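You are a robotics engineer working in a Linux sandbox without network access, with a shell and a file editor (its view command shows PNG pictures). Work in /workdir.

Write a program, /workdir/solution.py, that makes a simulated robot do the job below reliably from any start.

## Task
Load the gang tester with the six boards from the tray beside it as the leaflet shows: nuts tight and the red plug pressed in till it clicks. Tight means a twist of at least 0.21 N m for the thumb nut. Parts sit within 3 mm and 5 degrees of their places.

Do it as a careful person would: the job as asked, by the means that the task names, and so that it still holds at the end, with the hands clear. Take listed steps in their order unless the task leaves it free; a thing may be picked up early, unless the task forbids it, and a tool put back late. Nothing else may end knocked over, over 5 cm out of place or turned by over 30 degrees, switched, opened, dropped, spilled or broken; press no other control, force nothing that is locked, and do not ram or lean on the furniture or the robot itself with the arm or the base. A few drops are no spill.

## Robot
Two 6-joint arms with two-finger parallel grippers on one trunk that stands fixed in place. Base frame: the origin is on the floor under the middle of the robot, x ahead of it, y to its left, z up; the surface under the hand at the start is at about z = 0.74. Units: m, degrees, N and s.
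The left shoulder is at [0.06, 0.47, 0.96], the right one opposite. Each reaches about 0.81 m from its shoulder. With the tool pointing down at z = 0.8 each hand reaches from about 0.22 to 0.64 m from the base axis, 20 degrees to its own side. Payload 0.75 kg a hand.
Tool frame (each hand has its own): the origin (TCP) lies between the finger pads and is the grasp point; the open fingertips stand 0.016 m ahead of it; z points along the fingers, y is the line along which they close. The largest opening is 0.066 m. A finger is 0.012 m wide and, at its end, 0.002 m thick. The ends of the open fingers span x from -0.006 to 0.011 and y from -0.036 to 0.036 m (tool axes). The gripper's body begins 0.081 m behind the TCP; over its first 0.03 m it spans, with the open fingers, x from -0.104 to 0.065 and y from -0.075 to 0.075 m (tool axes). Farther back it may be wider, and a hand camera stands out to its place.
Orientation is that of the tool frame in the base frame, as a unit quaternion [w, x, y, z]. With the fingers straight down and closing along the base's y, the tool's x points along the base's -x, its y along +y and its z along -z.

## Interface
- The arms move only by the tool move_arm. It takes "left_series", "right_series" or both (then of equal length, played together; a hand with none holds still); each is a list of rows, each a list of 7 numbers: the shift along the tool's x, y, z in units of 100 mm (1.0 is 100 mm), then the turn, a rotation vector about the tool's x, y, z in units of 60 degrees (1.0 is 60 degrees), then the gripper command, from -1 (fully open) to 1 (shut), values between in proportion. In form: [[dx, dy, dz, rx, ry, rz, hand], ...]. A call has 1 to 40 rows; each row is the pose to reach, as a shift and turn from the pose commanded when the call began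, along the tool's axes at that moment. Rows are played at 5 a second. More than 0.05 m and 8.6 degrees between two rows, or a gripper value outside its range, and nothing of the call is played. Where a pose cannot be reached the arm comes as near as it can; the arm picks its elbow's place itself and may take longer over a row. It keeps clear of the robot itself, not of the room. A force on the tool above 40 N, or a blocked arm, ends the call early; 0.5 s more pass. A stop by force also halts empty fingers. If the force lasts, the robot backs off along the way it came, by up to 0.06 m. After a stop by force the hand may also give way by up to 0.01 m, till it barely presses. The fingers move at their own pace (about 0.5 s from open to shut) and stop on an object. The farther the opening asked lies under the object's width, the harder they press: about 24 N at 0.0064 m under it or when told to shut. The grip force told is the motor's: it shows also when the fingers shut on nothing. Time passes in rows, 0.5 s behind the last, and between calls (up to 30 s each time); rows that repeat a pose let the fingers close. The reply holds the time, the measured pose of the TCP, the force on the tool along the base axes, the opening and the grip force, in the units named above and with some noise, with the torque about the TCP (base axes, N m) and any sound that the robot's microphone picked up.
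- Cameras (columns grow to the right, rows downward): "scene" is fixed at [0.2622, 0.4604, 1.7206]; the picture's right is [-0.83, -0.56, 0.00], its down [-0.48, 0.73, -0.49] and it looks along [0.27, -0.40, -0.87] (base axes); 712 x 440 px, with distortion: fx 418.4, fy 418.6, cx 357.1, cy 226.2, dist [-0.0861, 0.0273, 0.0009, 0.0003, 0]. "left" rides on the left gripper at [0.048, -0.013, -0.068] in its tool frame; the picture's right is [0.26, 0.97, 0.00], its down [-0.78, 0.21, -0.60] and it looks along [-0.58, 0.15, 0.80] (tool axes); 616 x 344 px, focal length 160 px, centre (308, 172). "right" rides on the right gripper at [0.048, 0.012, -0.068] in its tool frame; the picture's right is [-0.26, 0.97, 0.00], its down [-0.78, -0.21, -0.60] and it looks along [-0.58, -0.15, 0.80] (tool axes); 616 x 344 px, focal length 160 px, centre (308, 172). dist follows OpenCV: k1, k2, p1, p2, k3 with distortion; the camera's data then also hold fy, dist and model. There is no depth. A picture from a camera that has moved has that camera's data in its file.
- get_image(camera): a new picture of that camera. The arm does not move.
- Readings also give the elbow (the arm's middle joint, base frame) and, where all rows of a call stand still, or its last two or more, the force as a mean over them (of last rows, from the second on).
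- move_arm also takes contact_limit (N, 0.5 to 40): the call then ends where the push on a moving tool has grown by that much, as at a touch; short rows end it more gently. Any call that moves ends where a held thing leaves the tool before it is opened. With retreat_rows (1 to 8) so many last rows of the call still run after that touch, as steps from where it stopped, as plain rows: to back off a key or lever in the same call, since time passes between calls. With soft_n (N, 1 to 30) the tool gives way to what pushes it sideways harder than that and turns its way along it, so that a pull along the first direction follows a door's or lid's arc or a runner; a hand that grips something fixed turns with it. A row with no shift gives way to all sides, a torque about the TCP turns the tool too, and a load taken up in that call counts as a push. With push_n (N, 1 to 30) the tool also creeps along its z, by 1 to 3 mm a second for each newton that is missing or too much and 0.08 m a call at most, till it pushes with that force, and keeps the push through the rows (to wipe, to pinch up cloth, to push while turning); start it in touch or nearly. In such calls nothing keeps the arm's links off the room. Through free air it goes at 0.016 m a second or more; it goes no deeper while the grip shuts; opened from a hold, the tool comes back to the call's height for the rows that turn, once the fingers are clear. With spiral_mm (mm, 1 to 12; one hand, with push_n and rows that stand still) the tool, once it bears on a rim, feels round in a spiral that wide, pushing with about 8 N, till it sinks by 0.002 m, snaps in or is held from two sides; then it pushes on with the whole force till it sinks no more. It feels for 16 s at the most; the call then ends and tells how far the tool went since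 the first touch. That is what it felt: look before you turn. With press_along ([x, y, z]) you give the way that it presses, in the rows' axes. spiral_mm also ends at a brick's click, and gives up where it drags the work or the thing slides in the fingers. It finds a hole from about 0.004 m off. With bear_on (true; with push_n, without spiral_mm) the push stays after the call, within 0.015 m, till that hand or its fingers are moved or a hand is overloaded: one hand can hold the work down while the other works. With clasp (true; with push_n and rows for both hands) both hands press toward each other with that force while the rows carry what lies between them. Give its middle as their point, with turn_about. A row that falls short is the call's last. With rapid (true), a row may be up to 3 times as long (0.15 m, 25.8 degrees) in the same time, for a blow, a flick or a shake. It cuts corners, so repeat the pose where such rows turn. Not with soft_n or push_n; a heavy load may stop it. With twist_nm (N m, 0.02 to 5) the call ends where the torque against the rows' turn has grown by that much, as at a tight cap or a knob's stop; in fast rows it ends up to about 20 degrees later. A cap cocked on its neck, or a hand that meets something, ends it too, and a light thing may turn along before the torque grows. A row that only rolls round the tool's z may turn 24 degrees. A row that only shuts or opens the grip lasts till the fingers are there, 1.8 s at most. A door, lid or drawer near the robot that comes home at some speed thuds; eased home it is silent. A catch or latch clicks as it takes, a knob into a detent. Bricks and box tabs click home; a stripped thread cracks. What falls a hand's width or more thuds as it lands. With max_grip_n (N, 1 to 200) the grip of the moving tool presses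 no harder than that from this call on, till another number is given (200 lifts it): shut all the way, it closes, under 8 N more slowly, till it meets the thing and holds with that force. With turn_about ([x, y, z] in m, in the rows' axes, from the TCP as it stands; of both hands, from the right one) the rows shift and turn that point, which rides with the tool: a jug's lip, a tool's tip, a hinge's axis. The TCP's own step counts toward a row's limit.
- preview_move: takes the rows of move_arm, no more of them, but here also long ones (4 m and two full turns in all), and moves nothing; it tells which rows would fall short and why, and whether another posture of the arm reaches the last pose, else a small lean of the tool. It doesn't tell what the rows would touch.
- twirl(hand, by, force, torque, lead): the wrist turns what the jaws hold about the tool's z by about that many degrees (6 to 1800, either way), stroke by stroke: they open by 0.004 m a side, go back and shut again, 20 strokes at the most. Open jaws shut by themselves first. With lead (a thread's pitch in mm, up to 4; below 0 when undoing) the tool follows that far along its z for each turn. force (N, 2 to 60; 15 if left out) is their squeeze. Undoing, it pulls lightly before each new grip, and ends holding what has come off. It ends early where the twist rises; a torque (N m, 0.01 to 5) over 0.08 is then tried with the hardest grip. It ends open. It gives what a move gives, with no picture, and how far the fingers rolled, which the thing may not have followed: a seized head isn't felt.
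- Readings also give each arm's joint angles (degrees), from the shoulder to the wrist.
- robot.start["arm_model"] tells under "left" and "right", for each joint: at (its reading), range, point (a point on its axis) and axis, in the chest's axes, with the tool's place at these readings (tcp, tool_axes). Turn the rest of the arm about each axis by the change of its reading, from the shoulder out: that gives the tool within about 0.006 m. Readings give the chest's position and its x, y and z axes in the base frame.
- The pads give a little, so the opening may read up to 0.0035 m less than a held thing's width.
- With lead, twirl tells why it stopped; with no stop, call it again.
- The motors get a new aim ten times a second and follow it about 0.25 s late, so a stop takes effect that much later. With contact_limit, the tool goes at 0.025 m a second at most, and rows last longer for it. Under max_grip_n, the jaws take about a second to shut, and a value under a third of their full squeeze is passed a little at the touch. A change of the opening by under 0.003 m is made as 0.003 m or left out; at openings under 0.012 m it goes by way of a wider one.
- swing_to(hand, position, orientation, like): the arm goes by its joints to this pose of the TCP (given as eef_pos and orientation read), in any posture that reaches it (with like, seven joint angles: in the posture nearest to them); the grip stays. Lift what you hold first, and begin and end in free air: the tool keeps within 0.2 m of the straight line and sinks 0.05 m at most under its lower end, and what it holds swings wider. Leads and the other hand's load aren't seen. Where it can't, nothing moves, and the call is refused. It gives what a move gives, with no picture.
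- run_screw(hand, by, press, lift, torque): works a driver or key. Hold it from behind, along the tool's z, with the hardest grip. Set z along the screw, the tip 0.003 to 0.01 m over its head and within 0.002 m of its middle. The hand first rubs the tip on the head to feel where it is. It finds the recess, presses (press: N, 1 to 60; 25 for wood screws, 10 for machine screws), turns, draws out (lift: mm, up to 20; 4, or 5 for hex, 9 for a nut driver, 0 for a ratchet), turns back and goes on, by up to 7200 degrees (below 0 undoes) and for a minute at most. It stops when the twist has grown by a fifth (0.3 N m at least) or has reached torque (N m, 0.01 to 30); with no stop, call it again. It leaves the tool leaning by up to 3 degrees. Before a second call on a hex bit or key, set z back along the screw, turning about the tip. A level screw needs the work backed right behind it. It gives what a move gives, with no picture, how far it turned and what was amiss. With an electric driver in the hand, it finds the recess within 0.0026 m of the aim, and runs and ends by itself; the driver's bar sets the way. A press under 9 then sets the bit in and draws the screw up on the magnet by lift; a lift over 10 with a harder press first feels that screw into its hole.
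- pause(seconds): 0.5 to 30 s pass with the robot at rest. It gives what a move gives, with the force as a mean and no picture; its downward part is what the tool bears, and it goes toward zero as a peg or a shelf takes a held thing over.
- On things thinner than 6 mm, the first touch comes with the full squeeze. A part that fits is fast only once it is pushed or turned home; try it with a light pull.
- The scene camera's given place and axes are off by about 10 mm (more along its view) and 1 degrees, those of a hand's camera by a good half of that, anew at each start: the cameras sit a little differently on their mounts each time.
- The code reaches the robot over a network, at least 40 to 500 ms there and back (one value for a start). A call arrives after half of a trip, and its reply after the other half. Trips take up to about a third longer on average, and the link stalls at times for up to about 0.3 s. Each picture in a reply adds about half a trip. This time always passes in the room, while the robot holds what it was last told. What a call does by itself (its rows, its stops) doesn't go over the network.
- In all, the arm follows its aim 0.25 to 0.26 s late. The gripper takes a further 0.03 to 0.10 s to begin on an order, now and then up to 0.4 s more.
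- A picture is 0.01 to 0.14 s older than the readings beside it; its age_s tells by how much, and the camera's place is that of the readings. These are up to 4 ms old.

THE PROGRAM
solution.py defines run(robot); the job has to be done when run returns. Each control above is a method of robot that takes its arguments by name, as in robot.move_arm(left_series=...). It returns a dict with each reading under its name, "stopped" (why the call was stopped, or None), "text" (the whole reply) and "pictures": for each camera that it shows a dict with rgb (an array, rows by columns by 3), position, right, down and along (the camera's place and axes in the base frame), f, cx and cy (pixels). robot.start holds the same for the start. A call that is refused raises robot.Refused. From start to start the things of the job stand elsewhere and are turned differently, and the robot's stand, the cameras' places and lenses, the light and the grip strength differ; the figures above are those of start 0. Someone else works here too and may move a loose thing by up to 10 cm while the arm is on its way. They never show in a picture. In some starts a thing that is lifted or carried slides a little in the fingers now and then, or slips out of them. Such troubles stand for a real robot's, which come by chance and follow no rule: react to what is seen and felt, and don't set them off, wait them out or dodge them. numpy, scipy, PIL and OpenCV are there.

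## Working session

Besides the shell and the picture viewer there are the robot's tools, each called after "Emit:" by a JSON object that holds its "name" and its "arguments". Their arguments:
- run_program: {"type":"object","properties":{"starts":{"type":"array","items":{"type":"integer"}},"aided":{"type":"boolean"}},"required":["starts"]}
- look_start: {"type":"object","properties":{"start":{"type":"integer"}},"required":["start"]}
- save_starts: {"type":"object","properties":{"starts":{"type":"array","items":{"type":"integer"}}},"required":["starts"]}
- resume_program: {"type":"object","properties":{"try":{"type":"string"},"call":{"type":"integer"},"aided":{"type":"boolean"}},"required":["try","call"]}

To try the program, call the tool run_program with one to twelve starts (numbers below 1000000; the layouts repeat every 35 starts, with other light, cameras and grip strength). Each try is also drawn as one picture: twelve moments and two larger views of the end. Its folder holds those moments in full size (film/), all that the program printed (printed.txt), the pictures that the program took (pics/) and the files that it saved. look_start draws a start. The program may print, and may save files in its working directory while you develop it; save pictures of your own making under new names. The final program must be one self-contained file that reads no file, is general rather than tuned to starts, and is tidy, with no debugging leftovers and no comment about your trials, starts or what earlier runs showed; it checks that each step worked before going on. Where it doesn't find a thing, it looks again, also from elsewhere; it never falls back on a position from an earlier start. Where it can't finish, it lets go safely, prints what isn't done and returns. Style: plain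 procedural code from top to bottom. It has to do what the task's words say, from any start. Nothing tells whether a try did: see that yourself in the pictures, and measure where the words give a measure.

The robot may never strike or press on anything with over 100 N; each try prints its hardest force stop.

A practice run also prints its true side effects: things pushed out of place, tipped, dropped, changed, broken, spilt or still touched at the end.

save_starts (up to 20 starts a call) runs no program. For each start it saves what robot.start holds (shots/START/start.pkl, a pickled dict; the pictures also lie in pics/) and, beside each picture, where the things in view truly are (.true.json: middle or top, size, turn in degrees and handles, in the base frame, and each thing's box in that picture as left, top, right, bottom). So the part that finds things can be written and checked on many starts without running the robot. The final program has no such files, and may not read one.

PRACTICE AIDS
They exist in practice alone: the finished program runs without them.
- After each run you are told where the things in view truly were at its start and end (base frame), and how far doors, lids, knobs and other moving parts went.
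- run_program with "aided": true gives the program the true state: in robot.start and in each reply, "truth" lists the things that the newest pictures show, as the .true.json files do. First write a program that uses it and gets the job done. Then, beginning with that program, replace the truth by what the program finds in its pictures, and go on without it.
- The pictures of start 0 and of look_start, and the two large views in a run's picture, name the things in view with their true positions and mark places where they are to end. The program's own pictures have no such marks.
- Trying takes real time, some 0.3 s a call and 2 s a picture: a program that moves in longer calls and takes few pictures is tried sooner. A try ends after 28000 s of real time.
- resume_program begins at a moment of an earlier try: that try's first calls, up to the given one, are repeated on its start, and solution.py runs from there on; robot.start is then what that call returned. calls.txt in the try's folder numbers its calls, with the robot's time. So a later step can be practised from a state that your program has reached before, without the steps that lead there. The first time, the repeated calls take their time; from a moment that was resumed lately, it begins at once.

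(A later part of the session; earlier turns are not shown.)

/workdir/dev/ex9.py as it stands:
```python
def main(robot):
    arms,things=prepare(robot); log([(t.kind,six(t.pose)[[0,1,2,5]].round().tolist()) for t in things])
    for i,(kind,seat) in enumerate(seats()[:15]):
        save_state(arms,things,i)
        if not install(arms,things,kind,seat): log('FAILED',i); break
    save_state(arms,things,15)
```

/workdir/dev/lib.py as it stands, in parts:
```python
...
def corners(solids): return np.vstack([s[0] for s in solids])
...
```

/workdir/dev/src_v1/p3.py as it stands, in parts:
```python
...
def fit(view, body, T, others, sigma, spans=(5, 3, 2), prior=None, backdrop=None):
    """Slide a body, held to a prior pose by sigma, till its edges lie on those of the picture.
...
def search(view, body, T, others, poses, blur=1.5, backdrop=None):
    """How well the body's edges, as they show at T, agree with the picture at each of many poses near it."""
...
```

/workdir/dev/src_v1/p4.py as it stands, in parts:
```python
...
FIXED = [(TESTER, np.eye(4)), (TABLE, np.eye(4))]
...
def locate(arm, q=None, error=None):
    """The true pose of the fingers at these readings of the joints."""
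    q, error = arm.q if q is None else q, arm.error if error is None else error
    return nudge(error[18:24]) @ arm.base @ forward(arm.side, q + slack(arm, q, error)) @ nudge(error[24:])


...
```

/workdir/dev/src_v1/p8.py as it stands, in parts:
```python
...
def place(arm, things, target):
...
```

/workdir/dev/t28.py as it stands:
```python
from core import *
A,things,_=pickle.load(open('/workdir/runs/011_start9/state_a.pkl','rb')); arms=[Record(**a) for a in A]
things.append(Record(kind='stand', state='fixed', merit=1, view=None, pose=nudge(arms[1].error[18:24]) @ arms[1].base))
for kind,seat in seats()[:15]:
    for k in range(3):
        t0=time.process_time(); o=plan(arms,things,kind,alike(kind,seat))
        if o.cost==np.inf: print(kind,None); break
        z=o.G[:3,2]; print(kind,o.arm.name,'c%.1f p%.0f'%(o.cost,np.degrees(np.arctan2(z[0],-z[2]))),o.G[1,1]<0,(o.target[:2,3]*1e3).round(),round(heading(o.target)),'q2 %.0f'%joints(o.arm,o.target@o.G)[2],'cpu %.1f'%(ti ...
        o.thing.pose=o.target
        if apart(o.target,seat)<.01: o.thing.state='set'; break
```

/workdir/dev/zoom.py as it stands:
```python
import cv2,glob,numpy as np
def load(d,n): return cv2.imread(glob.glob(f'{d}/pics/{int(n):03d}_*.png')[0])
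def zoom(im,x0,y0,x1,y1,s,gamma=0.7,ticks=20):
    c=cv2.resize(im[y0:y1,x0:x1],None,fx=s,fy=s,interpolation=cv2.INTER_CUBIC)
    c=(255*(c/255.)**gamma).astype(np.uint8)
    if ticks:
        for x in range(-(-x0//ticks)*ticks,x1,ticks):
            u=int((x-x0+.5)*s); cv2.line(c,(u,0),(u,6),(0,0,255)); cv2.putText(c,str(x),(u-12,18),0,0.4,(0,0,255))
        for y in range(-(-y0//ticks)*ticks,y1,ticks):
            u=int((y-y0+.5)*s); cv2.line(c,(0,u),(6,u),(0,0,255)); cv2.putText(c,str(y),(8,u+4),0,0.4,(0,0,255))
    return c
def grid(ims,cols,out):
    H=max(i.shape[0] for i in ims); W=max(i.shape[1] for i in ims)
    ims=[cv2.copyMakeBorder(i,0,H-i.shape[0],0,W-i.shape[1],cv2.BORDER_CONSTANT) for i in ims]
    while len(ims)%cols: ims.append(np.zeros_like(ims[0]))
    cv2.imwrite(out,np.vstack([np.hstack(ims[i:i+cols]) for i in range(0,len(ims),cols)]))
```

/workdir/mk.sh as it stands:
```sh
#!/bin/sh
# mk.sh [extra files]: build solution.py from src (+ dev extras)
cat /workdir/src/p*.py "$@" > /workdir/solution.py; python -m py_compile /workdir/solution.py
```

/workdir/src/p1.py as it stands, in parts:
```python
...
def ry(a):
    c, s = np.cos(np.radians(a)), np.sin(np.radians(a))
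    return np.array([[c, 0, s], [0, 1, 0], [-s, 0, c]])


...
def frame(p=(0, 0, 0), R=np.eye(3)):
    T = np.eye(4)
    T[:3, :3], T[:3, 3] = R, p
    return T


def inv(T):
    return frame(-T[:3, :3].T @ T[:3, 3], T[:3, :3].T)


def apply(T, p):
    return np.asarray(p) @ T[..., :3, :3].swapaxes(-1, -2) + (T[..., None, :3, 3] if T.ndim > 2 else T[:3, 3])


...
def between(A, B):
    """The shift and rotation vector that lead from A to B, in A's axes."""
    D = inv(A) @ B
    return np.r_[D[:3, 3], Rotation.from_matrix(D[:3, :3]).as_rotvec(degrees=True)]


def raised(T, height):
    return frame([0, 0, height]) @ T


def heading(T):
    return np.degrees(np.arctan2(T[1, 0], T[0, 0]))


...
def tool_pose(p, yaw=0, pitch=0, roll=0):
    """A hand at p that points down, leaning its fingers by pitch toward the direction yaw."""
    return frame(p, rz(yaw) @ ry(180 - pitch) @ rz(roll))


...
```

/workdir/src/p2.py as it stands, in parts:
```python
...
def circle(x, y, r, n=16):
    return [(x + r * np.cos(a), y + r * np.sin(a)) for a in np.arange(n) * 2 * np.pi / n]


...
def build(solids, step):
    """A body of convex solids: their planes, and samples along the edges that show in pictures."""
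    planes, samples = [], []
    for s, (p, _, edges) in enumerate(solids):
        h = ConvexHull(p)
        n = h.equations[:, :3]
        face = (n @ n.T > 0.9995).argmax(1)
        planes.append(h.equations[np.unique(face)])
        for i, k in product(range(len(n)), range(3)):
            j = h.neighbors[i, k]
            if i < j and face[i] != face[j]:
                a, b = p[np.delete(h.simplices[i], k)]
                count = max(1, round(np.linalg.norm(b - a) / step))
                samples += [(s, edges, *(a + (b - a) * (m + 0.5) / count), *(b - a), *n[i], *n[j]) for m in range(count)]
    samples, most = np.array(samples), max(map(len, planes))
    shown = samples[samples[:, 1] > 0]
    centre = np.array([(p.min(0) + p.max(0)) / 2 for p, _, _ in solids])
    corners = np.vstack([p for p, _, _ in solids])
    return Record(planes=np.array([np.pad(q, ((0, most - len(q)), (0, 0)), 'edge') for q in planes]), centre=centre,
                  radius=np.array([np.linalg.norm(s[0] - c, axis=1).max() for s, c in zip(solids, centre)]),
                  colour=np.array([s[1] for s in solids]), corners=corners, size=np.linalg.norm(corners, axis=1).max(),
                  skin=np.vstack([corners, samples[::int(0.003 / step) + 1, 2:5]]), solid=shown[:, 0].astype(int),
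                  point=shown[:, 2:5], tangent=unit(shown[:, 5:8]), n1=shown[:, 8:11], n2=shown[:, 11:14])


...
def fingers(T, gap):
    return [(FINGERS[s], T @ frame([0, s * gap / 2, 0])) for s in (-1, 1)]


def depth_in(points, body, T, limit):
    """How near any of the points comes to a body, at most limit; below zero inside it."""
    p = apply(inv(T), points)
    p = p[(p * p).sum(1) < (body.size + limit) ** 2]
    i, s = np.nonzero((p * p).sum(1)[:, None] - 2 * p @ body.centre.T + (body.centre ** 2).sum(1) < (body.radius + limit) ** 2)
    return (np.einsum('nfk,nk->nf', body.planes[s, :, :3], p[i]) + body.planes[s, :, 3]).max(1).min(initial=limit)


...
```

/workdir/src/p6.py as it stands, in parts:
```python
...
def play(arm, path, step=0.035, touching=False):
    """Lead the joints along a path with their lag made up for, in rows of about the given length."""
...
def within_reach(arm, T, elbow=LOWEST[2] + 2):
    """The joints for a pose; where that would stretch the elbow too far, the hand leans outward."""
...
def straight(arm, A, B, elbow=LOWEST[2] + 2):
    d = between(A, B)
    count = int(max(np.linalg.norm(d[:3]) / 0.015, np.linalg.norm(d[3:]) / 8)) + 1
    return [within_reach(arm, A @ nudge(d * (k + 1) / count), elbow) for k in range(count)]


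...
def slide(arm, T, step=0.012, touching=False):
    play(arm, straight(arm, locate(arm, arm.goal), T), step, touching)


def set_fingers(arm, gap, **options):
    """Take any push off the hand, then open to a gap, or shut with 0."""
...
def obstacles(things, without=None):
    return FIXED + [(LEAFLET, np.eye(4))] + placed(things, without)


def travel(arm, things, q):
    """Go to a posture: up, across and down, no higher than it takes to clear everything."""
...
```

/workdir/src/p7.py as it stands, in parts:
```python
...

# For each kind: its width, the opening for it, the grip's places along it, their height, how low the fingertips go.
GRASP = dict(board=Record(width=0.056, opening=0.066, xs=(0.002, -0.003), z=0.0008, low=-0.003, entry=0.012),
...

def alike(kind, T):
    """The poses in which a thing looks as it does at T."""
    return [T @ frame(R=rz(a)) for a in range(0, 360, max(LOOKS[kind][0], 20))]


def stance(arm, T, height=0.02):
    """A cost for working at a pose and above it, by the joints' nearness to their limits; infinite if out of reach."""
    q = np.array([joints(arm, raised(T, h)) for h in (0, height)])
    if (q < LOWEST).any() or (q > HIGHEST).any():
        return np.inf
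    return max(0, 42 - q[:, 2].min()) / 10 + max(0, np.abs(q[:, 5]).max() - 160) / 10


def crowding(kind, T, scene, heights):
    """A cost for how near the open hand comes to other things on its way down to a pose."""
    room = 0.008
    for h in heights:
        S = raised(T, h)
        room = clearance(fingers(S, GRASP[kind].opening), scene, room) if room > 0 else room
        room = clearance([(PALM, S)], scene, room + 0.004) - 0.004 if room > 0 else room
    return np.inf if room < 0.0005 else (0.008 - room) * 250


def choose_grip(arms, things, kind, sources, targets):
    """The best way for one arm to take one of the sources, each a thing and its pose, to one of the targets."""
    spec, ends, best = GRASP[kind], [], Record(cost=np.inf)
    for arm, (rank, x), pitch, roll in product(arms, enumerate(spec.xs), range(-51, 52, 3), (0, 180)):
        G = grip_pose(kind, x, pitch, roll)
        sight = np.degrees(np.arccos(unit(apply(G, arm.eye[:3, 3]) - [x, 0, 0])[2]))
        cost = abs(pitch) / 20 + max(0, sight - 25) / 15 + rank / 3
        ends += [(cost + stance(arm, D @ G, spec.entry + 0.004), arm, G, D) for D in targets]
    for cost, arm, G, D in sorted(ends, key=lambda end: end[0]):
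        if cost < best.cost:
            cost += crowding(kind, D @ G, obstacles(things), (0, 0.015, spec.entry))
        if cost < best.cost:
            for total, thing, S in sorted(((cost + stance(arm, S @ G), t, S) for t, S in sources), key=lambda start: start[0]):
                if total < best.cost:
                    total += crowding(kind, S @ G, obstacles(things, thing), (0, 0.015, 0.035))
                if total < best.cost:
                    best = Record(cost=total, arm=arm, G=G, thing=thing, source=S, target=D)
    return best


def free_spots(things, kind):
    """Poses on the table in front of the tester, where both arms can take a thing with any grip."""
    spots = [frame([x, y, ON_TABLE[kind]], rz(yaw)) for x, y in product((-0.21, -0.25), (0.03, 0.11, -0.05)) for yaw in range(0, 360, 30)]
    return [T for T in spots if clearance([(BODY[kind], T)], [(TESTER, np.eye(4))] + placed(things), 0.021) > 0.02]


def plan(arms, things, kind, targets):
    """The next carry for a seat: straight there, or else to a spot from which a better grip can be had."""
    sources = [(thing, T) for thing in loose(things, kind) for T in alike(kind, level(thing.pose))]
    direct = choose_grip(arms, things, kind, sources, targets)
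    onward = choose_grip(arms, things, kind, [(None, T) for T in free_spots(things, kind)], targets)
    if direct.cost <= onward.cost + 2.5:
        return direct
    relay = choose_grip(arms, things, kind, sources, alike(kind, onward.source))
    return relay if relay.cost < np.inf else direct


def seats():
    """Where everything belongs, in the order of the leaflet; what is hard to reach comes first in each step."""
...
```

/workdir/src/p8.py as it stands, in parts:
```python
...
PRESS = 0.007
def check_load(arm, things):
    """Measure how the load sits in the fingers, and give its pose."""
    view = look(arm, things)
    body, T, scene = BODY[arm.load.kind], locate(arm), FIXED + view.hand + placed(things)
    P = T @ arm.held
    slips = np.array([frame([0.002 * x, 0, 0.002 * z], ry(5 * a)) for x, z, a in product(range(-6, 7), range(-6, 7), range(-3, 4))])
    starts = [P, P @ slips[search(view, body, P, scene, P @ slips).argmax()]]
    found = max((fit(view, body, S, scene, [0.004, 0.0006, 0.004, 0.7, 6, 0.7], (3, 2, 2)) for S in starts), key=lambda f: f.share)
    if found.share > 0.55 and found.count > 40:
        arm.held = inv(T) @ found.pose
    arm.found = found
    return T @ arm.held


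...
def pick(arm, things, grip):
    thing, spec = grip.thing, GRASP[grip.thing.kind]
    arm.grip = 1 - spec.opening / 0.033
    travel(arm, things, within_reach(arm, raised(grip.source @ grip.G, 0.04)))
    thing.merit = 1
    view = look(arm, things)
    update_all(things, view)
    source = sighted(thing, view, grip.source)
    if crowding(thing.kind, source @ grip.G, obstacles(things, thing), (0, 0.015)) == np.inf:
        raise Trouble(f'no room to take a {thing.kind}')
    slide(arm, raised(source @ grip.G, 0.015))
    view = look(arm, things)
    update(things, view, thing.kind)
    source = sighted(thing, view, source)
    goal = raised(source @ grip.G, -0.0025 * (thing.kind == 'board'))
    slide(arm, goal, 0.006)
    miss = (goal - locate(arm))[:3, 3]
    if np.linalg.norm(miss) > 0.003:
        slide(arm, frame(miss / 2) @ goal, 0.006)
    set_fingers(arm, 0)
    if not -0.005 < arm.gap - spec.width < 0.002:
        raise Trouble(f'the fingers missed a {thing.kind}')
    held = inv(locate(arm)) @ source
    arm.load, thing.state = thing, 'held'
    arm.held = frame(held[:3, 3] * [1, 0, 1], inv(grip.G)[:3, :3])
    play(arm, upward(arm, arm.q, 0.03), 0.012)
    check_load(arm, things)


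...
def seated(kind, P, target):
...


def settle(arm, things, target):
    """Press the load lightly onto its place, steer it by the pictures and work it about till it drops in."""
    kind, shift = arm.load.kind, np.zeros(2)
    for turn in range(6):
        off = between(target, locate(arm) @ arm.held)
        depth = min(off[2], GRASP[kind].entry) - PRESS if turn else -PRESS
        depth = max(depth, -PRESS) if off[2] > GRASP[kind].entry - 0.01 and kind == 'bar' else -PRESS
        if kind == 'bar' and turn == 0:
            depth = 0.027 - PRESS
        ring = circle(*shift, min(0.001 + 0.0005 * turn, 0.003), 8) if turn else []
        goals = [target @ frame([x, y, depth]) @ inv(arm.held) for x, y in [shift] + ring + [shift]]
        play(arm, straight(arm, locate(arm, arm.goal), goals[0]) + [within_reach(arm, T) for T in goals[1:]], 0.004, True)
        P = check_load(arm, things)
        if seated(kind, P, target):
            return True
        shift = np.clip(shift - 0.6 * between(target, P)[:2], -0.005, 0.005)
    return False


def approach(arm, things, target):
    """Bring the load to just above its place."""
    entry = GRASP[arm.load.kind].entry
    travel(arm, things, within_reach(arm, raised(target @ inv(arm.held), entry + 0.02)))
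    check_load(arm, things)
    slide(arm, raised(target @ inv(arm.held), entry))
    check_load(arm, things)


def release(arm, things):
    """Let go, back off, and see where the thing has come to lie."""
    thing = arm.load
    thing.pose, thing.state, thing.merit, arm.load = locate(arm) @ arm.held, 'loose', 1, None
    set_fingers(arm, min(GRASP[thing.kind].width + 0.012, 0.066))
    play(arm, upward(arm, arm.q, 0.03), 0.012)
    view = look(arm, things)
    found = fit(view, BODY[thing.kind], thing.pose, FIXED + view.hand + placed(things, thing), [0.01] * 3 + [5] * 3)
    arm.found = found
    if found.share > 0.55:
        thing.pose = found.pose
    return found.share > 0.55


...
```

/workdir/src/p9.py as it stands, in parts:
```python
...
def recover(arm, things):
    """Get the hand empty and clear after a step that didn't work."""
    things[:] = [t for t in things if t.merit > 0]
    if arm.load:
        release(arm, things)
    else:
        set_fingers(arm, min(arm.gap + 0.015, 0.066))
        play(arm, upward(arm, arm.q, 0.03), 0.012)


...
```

```bash
cd /workdir && python - <<'E'
p='src/p2.py'; s=open(p).read()
a=s.index('def depth_in')
s=s[:a]+'''def beyond(body, p):
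    """How far points in a body's frame lie outside the box round it."""
    return np.maximum(body.bounds[0] - p, p - body.bounds[1]).max(1)


def depth_in(p, body, limit):
    """How near any of the points in its frame comes to a body, at most limit; below zero inside it."""
    p = p[beyond(body, p) < limit]
    if not len(p):
        return limit
    i, s = np.nonzero((p * p).sum(1)[:, None] - 2 * p @ body.centre.T + (body.centre ** 2).sum(1) < (body.radius + limit) ** 2)
    return (np.einsum('nfk,nk->nf', body.planes[s, :, :3], p[i]) + body.planes[s, :, 3]).max(1).min(initial=limit)


def clearance(movers, scene, limit):
    """The least distance between two lists of placed bodies, at most limit."""
    for a, A in movers:
        points = apply(A, a.skin)
        low, high = points.min(0), points.max(0)
        gaps = [np.maximum(low - B[:3, 3], B[:3, 3] - high).max() - b.size for b, B in scene]
        for b, B in (pair for pair, gap in zip(scene, gaps) if gap < limit):
            p = (points - B[:3, 3]) @ B[:3, :3]
            if beyond(b, p).min() < limit + 0.004:
                limit = min(depth_in(p, b, limit), depth_in(apply(inv(A) @ B, b.skin), a, limit))
            if limit < 0:
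                return limit
    return limit
'''
s=s.replace("corners=corners, size=np.linalg.norm(corners, axis=1).max(),","corners=corners, size=np.linalg.norm(corners, axis=1).max(),\n                  bounds=(corners.min(0), corners.max(0)),")
open(p,'w').write(s)
p='src/p7.py'; s=open(p).read()
a=s.index("    for cost, arm, G, D in sorted(ends"); b=s.index("def free_spots")
s=s[:a]+'''    for cost, arm, G, D in sorted(ends, key=lambda end: end[0]):
        if cost < best.cost - 0.6:
            cost += crowding(kind, D @ G, obstacles(things), (0, 0.015, spec.entry))
        if cost < best.cost - 0.4:
            for total, thing, S in sorted(((cost + stance(arm, S @ G), t, S) for t, S in sources), key=lambda start: start[0]):
                if total < best.cost - 0.4:
                    total += crowding(kind, S @ G, obstacles(things, thing), (0, 0.015, 0.035))
                    if total < best.cost:
                        best = Record(cost=total, arm=arm, G=G, thing=thing, source=S, target=D)
    return best


'''+s[b:]
open(p,'w').write(s)
E
cd dev; cat >> t28.py <<'E'
for t in things: print(t.kind,t.state,(t.pose[:3,3]*1e3).round(),round(heading(t.pose)))
E
python t28.py
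```

```text
board left c2.4 p0 False [-210.   30.] -90 q2 62 cpu 1.4
board left c3.6 p42 True [66. 82.] 0 q2 44 cpu 0.5
board left c3.7 p-33 False [-66.   0.] 180 q2 42 cpu 3.5
board left c2.7 p-6 False [-66.  82.] 180 q2 45 cpu 3.8
board left c3.5 p-3 False [-210.   30.] 90 q2 69 cpu 1.6
board right c8.8 p48 False [66.  0.] 0 q2 29 cpu 0.4
board left c3.6 p0 False [-210.   30.] 90 q2 65 cpu 2.6
board right c3.2 p33 True [ 66. -82.] 0 q2 51 cpu 0.8
board left c3.7 p0 False [-210.   30.] 0 q2 63 cpu 5.6
board right c2.5 p-3 False [-66. -82.] 180 q2 58 cpu 1.5
head right c3.1 p45 True [33.  0.] 0 q2 43 cpu 1.2
head right c3.3 p-30 False [-33.   0.] 180 q2 46 cpu 3.0
head right c2.5 p-3 False [-210.   30.] -90 q2 62 cpu 3.2
head left c3.5 p30 True [33. 82.] 0 q2 46 cpu 1.6
head right c2.6 p-3 False [-210.   30.] 0 q2 59 cpu 4.8
head left c3.2 p-18 False [-33.  82.] 180 q2 44 cpu 2.7
head right c3.2 p18 True [ 33. -82.] 0 q2 46 cpu 3.1
head None
bar right c3.7 p36 True [0. 0.] 0 q2 47 cpu 1.8
bar right c4.6 p-12 True [-210.   30.] -120 q2 77 cpu 2.5
bar left c3.2 p24 True [ 0. 82.] 0 q2 45 cpu 0.7
bar right c4.4 p15 False [  0. -82.] 0 q2 48 cpu 3.7
head set [-33.  82.  55.] 180
head set [33.  0. 55.] 0
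bar set [ 0.  0. 74.] 0
bar set [ 0. 82. 74.] 0
bar set [  0. -82.  74.] 0
nut loose [ 151. -429.   -2.] -13
head loose [  -8. -214.   -0.] -4
head set [33. 82. 55.] 0
nut loose [  59. -407.   -1.] 7
head set [ 33. -82.  55.] 0
head set [-33.   0.  55.] 180
nut loose [  46. -492.   -0.] 2
plug loose [ -25. -462.   -0.] 4
board set [-66.   0.  56.] 180
board set [ 66. -82.  56.] 0
board set [-66. -82.  56.] 180
board set [-66.  82.  56.] 180
board set [66. 82. 56.] 0
board set [66.  0. 56.] 0
tray fixed [-81. 339.   0.] -24
stand fixed [-561.   30. -740.] 0
```

```bash
cd /workdir && python - <<'E'
p='src/p7.py'; s=open(p).read()
a=s.index('# For each kind: its width'); b=s.index('def alike')
s=s[:a]+'''# For each kind: the ways to grip it (place along it, turn, width), their height, how low the fingertips go,
# and how far above its seat it first meets something.
GRASP = dict(board=Record(ways=[(0.002, 0, 0.056), (-0.003, 0, 0.056)], z=0.0008, low=-0.003, entry=0.004),
             head=Record(ways=[(-0.008, 0, 0.0438), (-0.014, 0, 0.0438), (0, 0, 0.0438), (0, 90, 0.05)], z=0.012, low=0.003, entry=0.007),
             bar=Record(ways=[(0, 0, 0.024), (0.025, 0, 0.024), (-0.025, 0, 0.024)], z=0.007, low=0.002, entry=0.027),
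             nut=Record(ways=[(0, 0, 0.0284)], z=0.008, low=0.002, entry=0),
             plug=Record(ways=[(0, 0, 0.0206), (0, 90, 0.0304)], z=0.026, low=0.017, entry=0.012))
TIP, SPARE, HOVER = np.array([[-0.004, 0, 0.016], [0.010, 0, 0.016]]), 0.012, 0.009


def grip_pose(kind, x, yaw, pitch, roll):
    """The hand's pose in a thing's frame, its fingers passing through the grip's place down to the lowest level allowed."""
    spec = GRASP[kind]
    T = tool_pose([x, 0, spec.z], yaw, pitch, roll) @ frame([-0.003, 0, 0])
    return T @ frame([0, 0, (spec.low - apply(T, TIP)[:, 2].min()) / T[2, 2]])


def opening(width):
    return min(width + SPARE, 0.066)


'''+s[b:]
s=s.replace("def crowding(kind, T, scene, heights):","def crowding(width, T, scene, heights):").replace("fingers(S, GRASP[kind].opening)","fingers(S, opening(width))")
s=s.replace("for arm, (rank, x), pitch, roll in product(arms, enumerate(spec.xs), range(-51, 52, 3), (0, 180)):\n        G = grip_pose(kind, x, pitch, roll)","for arm, (rank, (x, yaw, width)), pitch, roll in product(arms, enumerate(spec.ways), range(-51, 52, 3), (0, 180)):\n        G = grip_pose(kind, x, yaw, pitch, roll)")
s=s.replace("spec.entry + 0.004), arm, G, D) for D in targets]","spec.entry + HOVER), arm, G, width, D) for D in targets]")
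s=s.replace("for cost, arm, G, D in sorted","for cost, arm, G, width, D in sorted")
s=s.replace("crowding(kind, D @ G, obstacles(things), (0, 0.015, spec.entry))","crowding(width, D @ G, obstacles(things), (0, 0.015, 0.035))")
s=s.replace("crowding(kind, S @ G,","crowding(width, S @ G,").replace("arm=arm, G=G, thing=thing","arm=arm, G=G, width=width, thing=thing")
s=s.replace("""    onward = choose_grip(arms, things, kind, [(None, T) for T in free_spots(things, kind)], targets)
    if direct.cost <= onward.cost + 2.5:""","""    if direct.cost < 4.5:
        return direct
    onward = choose_grip(arms, things, kind, [(None, T) for T in free_spots(things, kind)], targets)
    if direct.cost <= onward.cost + 2.5:""")
open(p,'w').write(s)

p='src/p8.py'; s=open(p).read()
a=s.index('    P = T @ arm.held\n    slips'); b=s.index("    if found.share > 0.55 and found.count > 40")
s=s[:a]+'''    slips = [T @ frame([0.002 * x, 0, 0.002 * z], ry(5 * a)) @ arm.held for x, z, a in product(range(-6, 7), range(-6, 7), range(-3, 4))]
    starts = [T @ arm.held, slips[search(view, body, T @ arm.held, scene, slips).argmax()]]
    pinched = np.abs(arm.held[1, :3])
    sigma = np.r_[0.004 - 0.0033 * pinched, 0.7 + 5.3 * pinched]
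    found = max((fit(view, body, S, scene, sigma, (3, 2, 2)) for S in starts), key=lambda f: f.share)
'''+s[b:]
s=s.replace("""    thing, spec = grip.thing, GRASP[grip.thing.kind]
    arm.grip = 1 - spec.opening / 0.033""","""    thing = grip.thing
    arm.grip = 1 - opening(grip.width) / 0.033""").replace("crowding(thing.kind, source","crowding(grip.width, source").replace("arm.gap - spec.width","arm.gap - grip.width")
s=s.replace("set_fingers(arm, min(GRASP[thing.kind].width + 0.012, 0.066))","set_fingers(arm, opening(arm.gap))")
a=s.index('def settle'); b=s.index('def release')
s=s[:a]+'''def settle(arm, things, target):
    """Press the load lightly onto its place, steer it by the pictures and work it about till it drops in."""
    kind, shift = arm.load.kind, np.zeros(2)
    height = GRASP[kind].entry
    for turn in range(7):
        depth = height - PRESS if height > 0.02 else -PRESS
        ring = circle(*shift, min(0.001 + 0.0004 * turn, 0.003), 8) if turn else []
        goals = [target @ frame([x, y, depth]) @ inv(arm.held) for x, y in [shift] + ring + [shift]]
        play(arm, straight(arm, locate(arm, arm.goal), goals[0]) + [within_reach(arm, T) for T in goals[1:]], 0.004, True)
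        P = check_load(arm, things)
        if seated(kind, P, target):
            return True
        off = between(target, P)
        shift, height = np.clip(shift - 0.6 * off[:2], -0.005, 0.005), off[2] if off[2] > GRASP[kind].entry - 0.003 else 0
    return False


def approach(arm, things, target):
    """Bring the load to just above its place."""
    height = GRASP[arm.load.kind].entry + HOVER
    travel(arm, things, within_reach(arm, raised(target @ inv(arm.held), height + 0.02), 30))
    check_load(arm, things)
    slide(arm, raised(target @ inv(arm.held), height))
    check_load(arm, things)


'''+s[b:]
open(p,'w').write(s)
p='src/p9.py'; s=open(p).read()
s=s.replace("min(arm.gap + 0.015, 0.066)","opening(arm.gap)")
open(p,'w').write(s)
E
cd dev; sed -i '$d' t28.py; python t28.py | tail -12; cd ..; ./mk.sh dev/hook.py dev/ex9.py
```

```text
head right c3.3 p-0 False [-33.   0.] 180 q2 55 cpu 0.5
head right c2.5 p-3 False [-210.   30.] -90 q2 62 cpu 3.3
head left c3.6 p30 True [33. 82.] 0 q2 43 cpu 0.4
head right c2.6 p-3 False [-210.   30.] 0 q2 59 cpu 5.0
head left c3.3 p-18 False [-33.  82.] 180 q2 44 cpu 0.6
head right c3.3 p18 True [ 33. -82.] 0 q2 46 cpu 0.6
head right c3.7 p-0 False [-210.   30.] 0 q2 55 cpu 6.7
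head right c3.1 p-9 False [-33. -82.] 180 q2 48 cpu 0.7
bar right c3.7 p36 True [0. 0.] 0 q2 47 cpu 0.7
bar right c4.1 p-3 True [-210.   30.] -120 q2 74 cpu 6.5
bar left c3.1 p24 True [ 0. 82.] 0 q2 45 cpu 0.7
bar right c3.7 p36 True [  0. -82.] 0 q2 74 cpu 1.2
```

```bash
cd /workdir/dev && python - <<'E'
from core import *
D=seats()[7][1]; print(D[:3,3])
for p in(-45,-30,-15,0,15,30,45):
    G=grip_pose('head',0,90,p,0); T=D@G
    print(p,clearance(fingers(T,.062),FIXED,.008),apply(T,[[0,.031,.016],[0,-.031,.016]])*1e3)
E
```

```text
[-0.03  0.    0.06]
-45 -0.0032895563416132203 [[ -2.     1.93  61.03]
 [-64.     1.93  61.03]]
-30 -0.0037484569598141707 [[ -2.     0.58  60.2 ]
 [-64.     0.58  60.2 ]]
-15 -0.003922779307746967 [[ -2.    -0.97  59.24]
 [-64.    -0.97  59.24]]
0 -0.0040995532236651555 [[ -2.   -3.   58.2]
 [-64.   -3.   58.2]]
15 -0.003922779307746968 [[ -2.    -4.82  60.79]
 [-64.    -4.82  60.79]]
30 -0.0035282377137926266 [[ -2.    -5.77  63.2 ]
 [-64.    -5.77  63.2 ]]
45 -0.0029668930783215445 [[ -2.    -6.17  65.27]
 [-64.    -6.17  65.27]]
```

```bash
cd /workdir && sed -i 's/if cost < best.cost - 0.6:/if cost < best.cost - 0.4:/' src/p7.py && cd dev && python t28.py | tail -13 | head -4; cd ..; ./mk.sh dev/hook.py dev/ex9.py
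```

```text
head right c3.5 p39 True [33.  0.] 0 q2 42 cpu 0.2
head right c3.4 p-27 False [-33.   0.] 180 q2 45 cpu 0.4
head right c2.5 p-3 False [-210.   30.] -90 q2 62 cpu 2.8
head left c3.6 p30 True [33. 82.] 0 q2 43 cpu 0.5
```

Emit:
{"name": "run_program", "arguments": {"starts": [2,9,4,13], "aided": true}}

```text
start 2: the program ran to its end; ended at 993 s after 558 calls; force stops 0; side effects: none; picture: runs/015_start2/film.png
truly, at the start (base frame, m): untested board middle [0.487, 0.367, 0.777], turned -79.0 degrees; probe head middle [0.405, -0.249, 0.751], turned -87.0 degrees; untested board middle [0.502, 0.295, 0.777], turned -79.0 degrees; probe head middle [0.368, -0.319, 0.751], turned -91.0 degrees; untested board middle [0.516, 0.223, 0.777], turned -79.0 degrees; probe head middle [0.47, -0.399, 0.751], turned -87.0 degrees; untested board middle [0.385, 0.347, 0.777], turned -79.0 degrees; probe head middle [0.527, -0.266, 0.751], turned -100.0 degrees; untested board middle [0.4, 0.275, 0.777], turned -79.0 degrees; probe head middle [0.55, -0.344, 0.751], turned -86.0 degrees; untested board middle [0.414, 0.203, 0.777], turned -79.0 degrees; probe head middle [0.542, -0.413, 0.751], turned -93.0 degrees; clamp bar middle [0.694, -0.263, 0.746], turned -106.0 degrees; clamp bar middle [0.665, -0.324, 0.746], turned -98.0 degrees; clamp bar middle [0.697, -0.378, 0.746], turned -97.0 degrees; thumb nut middle [0.611, -0.395, 0.747], turned -97.0 degrees
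truly, at the end (base frame, m): untested board middle [0.625, -0.029, 0.797], turned -90.0 degrees; probe head middle [0.405, -0.249, 0.751], turned -87.0 degrees; untested board middle [0.491, -0.031, 0.797], turned 90.0 degrees; probe head middle [0.368, -0.319, 0.751], turned -91.0 degrees; untested board middle [0.625, -0.112, 0.797], turned -90.0 degrees; probe head middle [0.47, -0.399, 0.751], turned -87.0 degrees; untested board middle [0.492, 0.052, 0.797], turned 90.0 degrees; probe head middle [0.527, -0.266, 0.751], turned -100.0 degrees; untested board middle [0.625, 0.051, 0.797], turned -90.0 degrees; probe head middle [0.55, -0.344, 0.751], turned -86.0 degrees; untested board middle [0.492, -0.112, 0.797], turned 90.0 degrees; probe head middle [0.542, -0.413, 0.751], turned -93.0 degrees; clamp bar middle [0.694, -0.263, 0.746], turned -106.0 degrees; clamp bar middle [0.665, -0.324, 0.746], turned -98.0 degrees; clamp bar middle [0.697, -0.378, 0.746], turned -97.0 degrees; thumb nut middle [0.611, -0.395, 0.747], turned -97.0 degrees
no room to take a board
no room to take a board
the fingers missed a board
a board has moved
a board is not where it was

start 9: the program ran to its end; ended at 473 s after 231 calls; force stops 0; side effects: none; picture: runs/015_start9/film.png
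truly, at the start (base frame, m): untested board middle [0.555, 0.354, 0.777], turned -115.0 degrees; probe head middle [0.388, -0.248, 0.751], turned -102.0 degrees; untested board middle [0.524, 0.287, 0.777], turned -115.0 degrees; probe head middle [0.438, -0.326, 0.751], turned -126.0 degrees; untested board middle [0.493, 0.22, 0.777], turned -115.0 degrees; probe head middle [0.384, -0.411, 0.751], turned -75.0 degrees; untested board middle [0.46, 0.397, 0.777], turned -115.0 degrees; probe head middle [0.549, -0.244, 0.751], turned -94.0 degrees; untested board middle [0.429, 0.33, 0.777], turned -115.0 degrees; probe head middle [0.573, -0.335, 0.751], turned -84.0 degrees; untested board middle [0.399, 0.263, 0.777], turned -115.0 degrees; probe head middle [0.508, -0.406, 0.751], turned -118.0 degrees; clamp bar middle [0.646, -0.262, 0.746], turned -77.0 degrees; clamp bar middle [0.696, -0.329, 0.746], turned -94.0 degrees; clamp bar middle [0.67, -0.386, 0.746], turned -84.0 degrees; thumb nut middle [0.616, -0.437, 0.747], turned -79.0 degrees
truly, at the end (base frame, m): untested board middle [0.556, 0.353, 0.777], turned -114.0 degrees; probe head middle [0.388, -0.248, 0.751], turned -102.0 degrees; untested board middle [0.625, 0.051, 0.797], turned -90.0 degrees; probe head middle [0.438, -0.326, 0.751], turned -126.0 degrees; untested board middle [0.495, 0.219, 0.777], turned -115.0 degrees; probe head middle [0.384, -0.411, 0.751], turned -75.0 degrees; untested board middle [0.461, 0.396, 0.777], turned -115.0 degrees; probe head middle [0.549, -0.244, 0.751], turned -94.0 degrees; untested board middle [0.379, 0.048, 0.745], turned -179.0 degrees; probe head middle [0.573, -0.335, 0.751], turned -84.0 degrees; untested board middle [0.492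, -0.03, 0.797], turned 90.0 degrees; probe head middle [0.508, -0.406, 0.751], turned -118.0 degrees; clamp bar middle [0.646, -0.262, 0.746], turned -77.0 degrees; clamp bar middle [0.696, -0.329, 0.746], turned -94.0 degrees; clamp bar middle [0.67, -0.386, 0.746], turned -84.0 degrees; thumb nut middle [0.616, -0.437, 0.747], turned -79.0 degrees
stopped in row 11 (left hand): the held thing left the tool; the commanded pose is now the measured one
a board is not where it was
no room to take a board
no room to take a board
no room to take a board
no room to take a board
no room to take a board
no room to take a board
no room to take a board

start 4: the program ran to its end; ended at 361 s after 162 calls; force stops 0; side effects: none; picture: runs/015_start4/film.png
truly, at the start (base frame, m): untested board middle [0.621, 0.397, 0.777], turned -90.0 degrees; probe head middle [0.368, -0.26, 0.751], turned -53.0 degrees; untested board middle [0.621, 0.323, 0.777], turned -90.0 degrees; probe head middle [0.448, -0.248, 0.751], turned -88.0 degrees; untested board middle [0.621, 0.25, 0.777], turned -90.0 degrees; probe head middle [0.363, -0.333, 0.751], turned -90.0 degrees; untested board middle [0.517, 0.397, 0.777], turned -90.0 degrees; probe head middle [0.521, -0.26, 0.751], turned -91.0 degrees; untested board middle [0.517, 0.324, 0.777], turned -90.0 degrees; probe head middle [0.467, -0.379, 0.751], turned -108.0 degrees; untested board middle [0.517, 0.25, 0.777], turned -90.0 degrees; probe head middle [0.546, -0.409, 0.751], turned -112.0 degrees; clamp bar middle [0.646, -0.278, 0.746], turned -89.0 degrees; clamp bar middle [0.662, -0.32, 0.746], turned -89.0 degrees; clamp bar middle [0.689, -0.375, 0.746], turned -75.0 degrees;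 thumb nut middle [0.634, -0.455, 0.747], turned -91.0 degrees
truly, at the end (base frame, m): untested board middle [0.621, 0.397, 0.777], turned -90.0 degrees; probe head middle [0.368, -0.26, 0.751], turned -53.0 degrees; untested board middle [0.426, 0.155, 0.745], turned 89.0 degrees; probe head middle [0.448, -0.248, 0.751], turned -88.0 degrees; untested board middle [0.621, 0.249, 0.777], turned -90.0 degrees; probe head middle [0.363, -0.333, 0.751], turned -90.0 degrees; untested board middle [0.493, -0.029, 0.797], turned 90.0 degrees; probe head middle [0.521, -0.26, 0.751], turned -91.0 degrees; untested board middle [0.625, 0.051, 0.797], turned -90.0 degrees; probe head middle [0.467, -0.379, 0.751], turned -108.0 degrees; untested board middle [0.318, 0.081, 0.745], turned -90.0 degrees; probe head middle [0.546, -0.409, 0.751], turned -112.0 degrees; clamp bar middle [0.646, -0.278, 0.746], turned -89.0 degrees; clamp bar middle [0.662, -0.32, 0.746], turned -89.0 degrees; clamp bar middle [0.689, -0.375, 0.746], turned -75.0 degrees; thumb nut middle [0.634, -0.455, 0.747], turned -91.0 degrees
stopped in row 13 (left hand): the held thing left the tool; the commanded pose is now the measured one
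a board is not where it was
no room to take a board
a board is not where it was
no room to take a board

start 13: the program ran to its end; ended at 383 s after 219 calls; force stops 0; side effects: none; picture: runs/015_start13/film.png
truly, at the start (base frame, m): untested board middle [0.559, 0.39, 0.777], turned -91.0 degrees; probe head middle [0.393, -0.248, 0.751], turned -74.0 degrees; untested board middle [0.558, 0.316, 0.777], turned -91.0 degrees; probe head middle [0.347, -0.332, 0.751], turned -102.0 degrees; untested board middle [0.558, 0.242, 0.777], turned -91.0 degrees; probe head middle [0.425, -0.412, 0.751], turned -54.0 degrees; untested board middle [0.455, 0.391, 0.777], turned -91.0 degrees; probe head middle [0.522, -0.27, 0.751], turned -97.0 degrees; untested board middle [0.454, 0.317, 0.777], turned -91.0 degrees; probe head middle [0.593, -0.267, 0.751], turned -83.0 degrees; untested board middle [0.454, 0.243, 0.777], turned -91.0 degrees; probe head middle [0.527, -0.336, 0.751], turned -96.0 degrees; clamp bar middle [0.687, -0.27, 0.746], turned -101.0 degrees; clamp bar middle [0.648, -0.333, 0.746], turned -92.0 degrees; clamp bar middle [0.69, -0.382, 0.746], turned -91.0 degrees; thumb nut middle [0.585, -0.438, 0.747], turned -74.0 degrees
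truly, at the end (base frame, m): untested board middle [0.56, 0.389, 0.777], turned -91.0 degrees; probe head middle [0.393, -0.248, 0.751], turned -74.0 degrees; untested board middle [0.492, -0.029, 0.797], turned 90.0 degrees; probe head middle [0.347, -0.332, 0.751], turned -102.0 degrees; untested board middle [0.558, 0.242, 0.777], turned -91.0 degrees; probe head middle [0.425, -0.412, 0.751], turned -54.0 degrees; untested board middle [0.456, 0.391, 0.777], turned -91.0 degrees; probe head middle [0.522, -0.27, 0.751], turned -97.0 degrees; untested board middle [0.625, 0.051, 0.797], turned -90.0 degrees; probe head middle [0.593, -0.267, 0.751], turned -83.0 degrees; untested board middle [0.454, 0.243, 0.777], turned -91.0 degrees; probe head middle [0.527, -0.336, 0.751], turned -96.0 degrees; clamp bar middle [0.687, -0.27, 0.746], turned -101.0 degrees; clamp bar middle [0.648, -0.333, 0.746], turned -92.0 degrees; clamp bar middle [0.69, -0.382, 0.746], turned -91.0 degrees; thumb nut middle [0.585, -0.438, 0.747], turned -74.0 degrees
stopped in row 4 (left hand): the held thing left the tool; the commanded pose is now the measured one
no room to take a board
```

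```bash
cd /workdir; for d in runs/015*; do echo $d; grep -E "RELEASED|TROUBLE|FAILED|TEXT|REFUSED|Error" $d/log.txt | sed -e 's/  */ /g' | cut -c1-150; grep STATE $d/log.txt | tail -1; done
```

```text
runs/015_start13
 126.6 TEXT move_arm | left joints allow a turn about the tool's z of: [130.0, -220.0] stopped in row 4 (left hand): the held thing left the tool; the
 127.4 TROUBLE <run_path>.Trouble: stopped in row 4 (left hand): the held thing left the tool; the commanded pose is now the measured one
 130.8 RELEASED board 0.32/258 [-169.8 263. 8.4 -0.2 -0.3 -0.9] up 8.6 TRUE [-104. 347. 37.] y-94 t0
 164.4 RELEASED board 0.90/427 [ 0.8 -0.7 -0.5 -0.3 0.1 0.2] up -0.3 TRUE [66. 81. 57.] y-90 t0
 198.7 RELEASED board 0.93/481 [-0.1 0.3 -1.2 0.1 0.1 -0.5] up -1.1 TRUE [-211. 30. 5.] y-91 t0
 215.2 TROUBLE <run_path>.Trouble: no room to take a board
 254.4 RELEASED board 0.86/416 [ 1.4 0.4 1. -0.9 -1.9 0.3] up 2.8 TRUE [-66. 1. 57.] y90 t0
 279.5 RELEASED board 0.85/422 [ 1.5 0.5 1. -1. -1.6 0.1] up 2.6 TRUE [-66. 1. 57.] y90 t0
 304.9 RELEASED board 0.81/431 [ 1. 0.4 0.8 -1.3 -1.3 0. ] up 2.3 TRUE [-67. 1. 57.] y90 t0
 329.8 RELEASED board 0.86/429 [ 1.4 0.5 1.2 -1.4 -1.9 0.2] up 3.2 TRUE [-66. 1. 57.] y90 t0
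 357.8 RELEASED board 0.86/427 [ 1.5 0.6 0.9 -1.4 -1.5 0.2] up 2.6 TRUE [-66. 1. 57.] y90 t0
 383.0 RELEASED board 0.83/428 [ 1.4 0.5 1.2 -1.5 -1.7 0.2] up 3.1 TRUE [-67. 1. 57.] y90 t0
 383.0 FAILED 1
 383.0 STATE 15 call 219 cpu 126 real 475
runs/015_start2
 141.7 RELEASED board 0.85/415 [ 0.6 -0.6 -0.2 0.3 0.2 0.4] up 0.0 TRUE [66. 81. 57.] y-90 t0
 183.0 RELEASED board 0.90/481 [ 1.2 -0.7 0.9 0.2 -1.6 0.3] up 2.1 TRUE [-66. -1. 57.] y90 t0
 221.0 RELEASED board 0.85/423 [ 1.7 0.5 1.2 -1.5 -1.6 0.3] up 3.1 TRUE [-66. 1. 57.] y90 t0
 249.8 RELEASED board 0.84/425 [ 1.7 0.6 1.1 -1.3 -1.4 0.3] up 2.8 TRUE [-66. 1. 57.] y90 t0
 280.2 RELEASED board 0.84/437 [ 1.6 0.1 1.2 -1.5 -1.6 -0.4] up 3.1 TRUE [-66. 0. 57.] y90 t0
 322.6 RELEASED board 0.81/434 [-0.6 -0.5 -0.4 0.7 0. 0.2] up -0.1 TRUE [-68. 0. 57.] y90 t0
 337.1 TROUBLE <run_path>.Trouble: no room to take a board
 345.9 TROUBLE <run_path>.Trouble: no room to take a board
 385.9 RELEASED board 0.82/498 [ 1.9 -0.8 1.4 1.5 -0.1 0.1] up 2.2 TRUE [-66. 81. 57.] y90 t0
 414.4 RELEASED board 0.82/482 [ 1.9 -0.7 2. 2.4 -0.9 -0.1] up 3.8 TRUE [-66. 81. 57.] y90 t0
 446.5 RELEASED board 0.80/421 [ 1.7 -0.2 1.9 2.1 -0.6 0.1] up 3.3 TRUE [-67. 82. 57.] y90 t0
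 490.9 RELEASED board 0.70/439 [ 0.2 0.4 0.3 -0. -0.5 0.4] up 0.7 TRUE [-67. 82. 57.] y90 t0
 507.4 TROUBLE <run_path>.Trouble: the fingers missed a board
 518.8 TROUBLE <run_path>.Trouble: a board has moved
 560.3 RELEASED board 0.92/533 [-0.9 -1.6 0.1 0.8 0.2 -0.3] up 0.7 TRUE [-212. 28. 5.] y0 t0
 609.5 RELEASED board 0.88/468 [ 0.5 0.9 -0.3 0.6 0.6 0.5] up 0.4 TRUE [66. 1. 57.] y-90 t0
 650.1 RELEASED board 0.88/548 [-0. -0.7 -0.5 -0.6 -0.3 -0. ] up 0.0 TRUE [-211. 30. 5.] y0 t0
 703.2 RELEASED board 0.88/457 [ 0.7 0.3 -0.5 0.5 -0.8 0.2] up 0.3 TRUE [ 66. -82. 57.] y-90 t0
 749.7 RELEASED board 0.90/548 [ 0.1 -0.4 -1.4 -0.1 0.2 -0.1] up -1.2 TRUE [-211. 30. 5.] y-90 t0
 795.9 RELEASED board 0.86/428 [ 1.5 0.7 1.1 -1.5 -2.1 0.2] up 3.2 TRUE [-66. -81. 57.] y90 t0
 822.1 RELEASED board 0.76/485 [ 1.8 0.1 1.2 -2.2 -1.1 0.3] up 3.1 TRUE [-67. -82. 57.] y90 t0
 849.0 RELEASED board 0.79/470 [ 1.9 0.3 1.1 -2. -1.2 0.2] up 2.9 TRUE [-66. -82. 57.] y90 t0
 873.8 RELEASED board 0.80/472 [ 2. 0.6 1.1 -1.8 -1.1 0.3] up 2.8 TRUE [-66. -81. 57.] y90 t0
 899.0 RELEASED board 0.70/491 [ 1.4 0.1 1.6 -2.1 -0.6 0.2] up 3.0 TRUE [-67. -82. 57.] y90 t0
 905.8 TROUBLE <run_path>.Trouble: a board is not where it was
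 992.5 FAILED 5
 992.5 STATE 15 call 558 cpu 269 real 1046
runs/015_start4
 136.8 RELEASED board 0.89/433 [ 0.8 -0.6 -0.2 -0.9 -0.3 0.2] up 0.3 TRUE [66. 81. 57.] y-90 t0
 163.3 TEXT move_arm | left joints allow a turn about the tool's z of: [220.0, -120.0] stopped in row 13 (left hand): the held thing left the tool; th
 164.1 TROUBLE <run_path>.Trouble: stopped in row 13 (left hand): the held thing left the tool; the commanded pose is now the measured one
 167.4 RELEASED board 0.12/371 [48.4 25.9 85.1 0.1 -0.1 -0.2] up 85.2 TRUE far
 183.2 TROUBLE <run_path>.Trouble: a board is not where it was
 201.8 TROUBLE <run_path>.Trouble: no room to take a board
 239.0 RELEASED board 0.93/508 [-1.7 -0.9 -1.2 0.1 0.3 -0.1] up -0.9 TRUE [-212. 29. 5.] y-90 t0
 255.0 TROUBLE <run_path>.Trouble: a board is not where it was
 280.1 TROUBLE <run_path>.Trouble: no room to take a board
 316.7 RELEASED board 0.93/491 [-2.8 1. -1.3 0.1 0.3 -0.6] up -1.1 TRUE [-214. 31. 5.] y-91 t0
 360.7 RELEASED board 0.80/417 [ 1.6 0.5 1.2 -0.3 -1.6 0.1] up 2.5 TRUE [-66. 1. 57.] y90 t0
 360.7 FAILED 1
 360.7 STATE 15 call 162 cpu 119 real 418
runs/015_start9
 131.1 TEXT move_arm | left joints allow a turn about the tool's z of: [140.0, -200.0] stopped in row 11 (left hand): the held thing left the tool; th
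 132.0 TROUBLE <run_path>.Trouble: stopped in row 11 (left hand): the held thing left the tool; the commanded pose is now the measured one
 135.7 RELEASED board 0.09/308 [ 3.8 7.9 83.5 0.4 -0. 1.3] up 83.8 TRUE far
 143.7 TROUBLE <run_path>.Trouble: a board is not where it was
 183.3 RELEASED board 0.93/542 [ 0. -1.7 -1. 0.2 0.1 -0.6] up -0.8 TRUE [-211. -51. 5.] y179 t0
 223.4 RELEASED board 0.89/434 [ 0.7 -0.7 -0.4 -0. 0.1 0.3] up -0.3 TRUE [66. 81. 57.] y-90 t0
 258.3 RELEASED board 0.87/460 [ 0.9 -1.9 0.1 -0.1 -1.4 0.2] up 1.1 TRUE [-211. -52. 5.] y-90 t0
 305.7 RELEASED board 0.85/416 [ 1.4 0.6 0.8 -1. -2. 0.2] up 2.7 TRUE [-66. 1. 57.] y90 t0
 335.1 RELEASED board 0.84/416 [ 1.4 0.6 0.8 -0.6 -1.7 0.1] up 2.2 TRUE [-66. 1. 57.] y90 t0
 377.4 RELEASED board 0.73/429 [ 0.7 -0.4 -0.1 -0.1 -0.6 0.1] up 0.4 TRUE [-67. 0. 57.] y90 t0
 390.7 TROUBLE <run_path>.Trouble: no room to take a board
 421.2 TROUBLE <run_path>.Trouble: no room to take a board
 430.6 TROUBLE <run_path>.Trouble: no room to take a board
 439.1 TROUBLE <run_path>.Trouble: no room to take a board
 448.8 TROUBLE <run_path>.Trouble: no room to take a board
 457.9 TROUBLE <run_path>.Trouble: no room to take a board
 468.6 TROUBLE <run_path>.Trouble: no room to take a board
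 473.2 FAILED 2
 473.2 STATE 15 call 231 cpu 137 real 518
```

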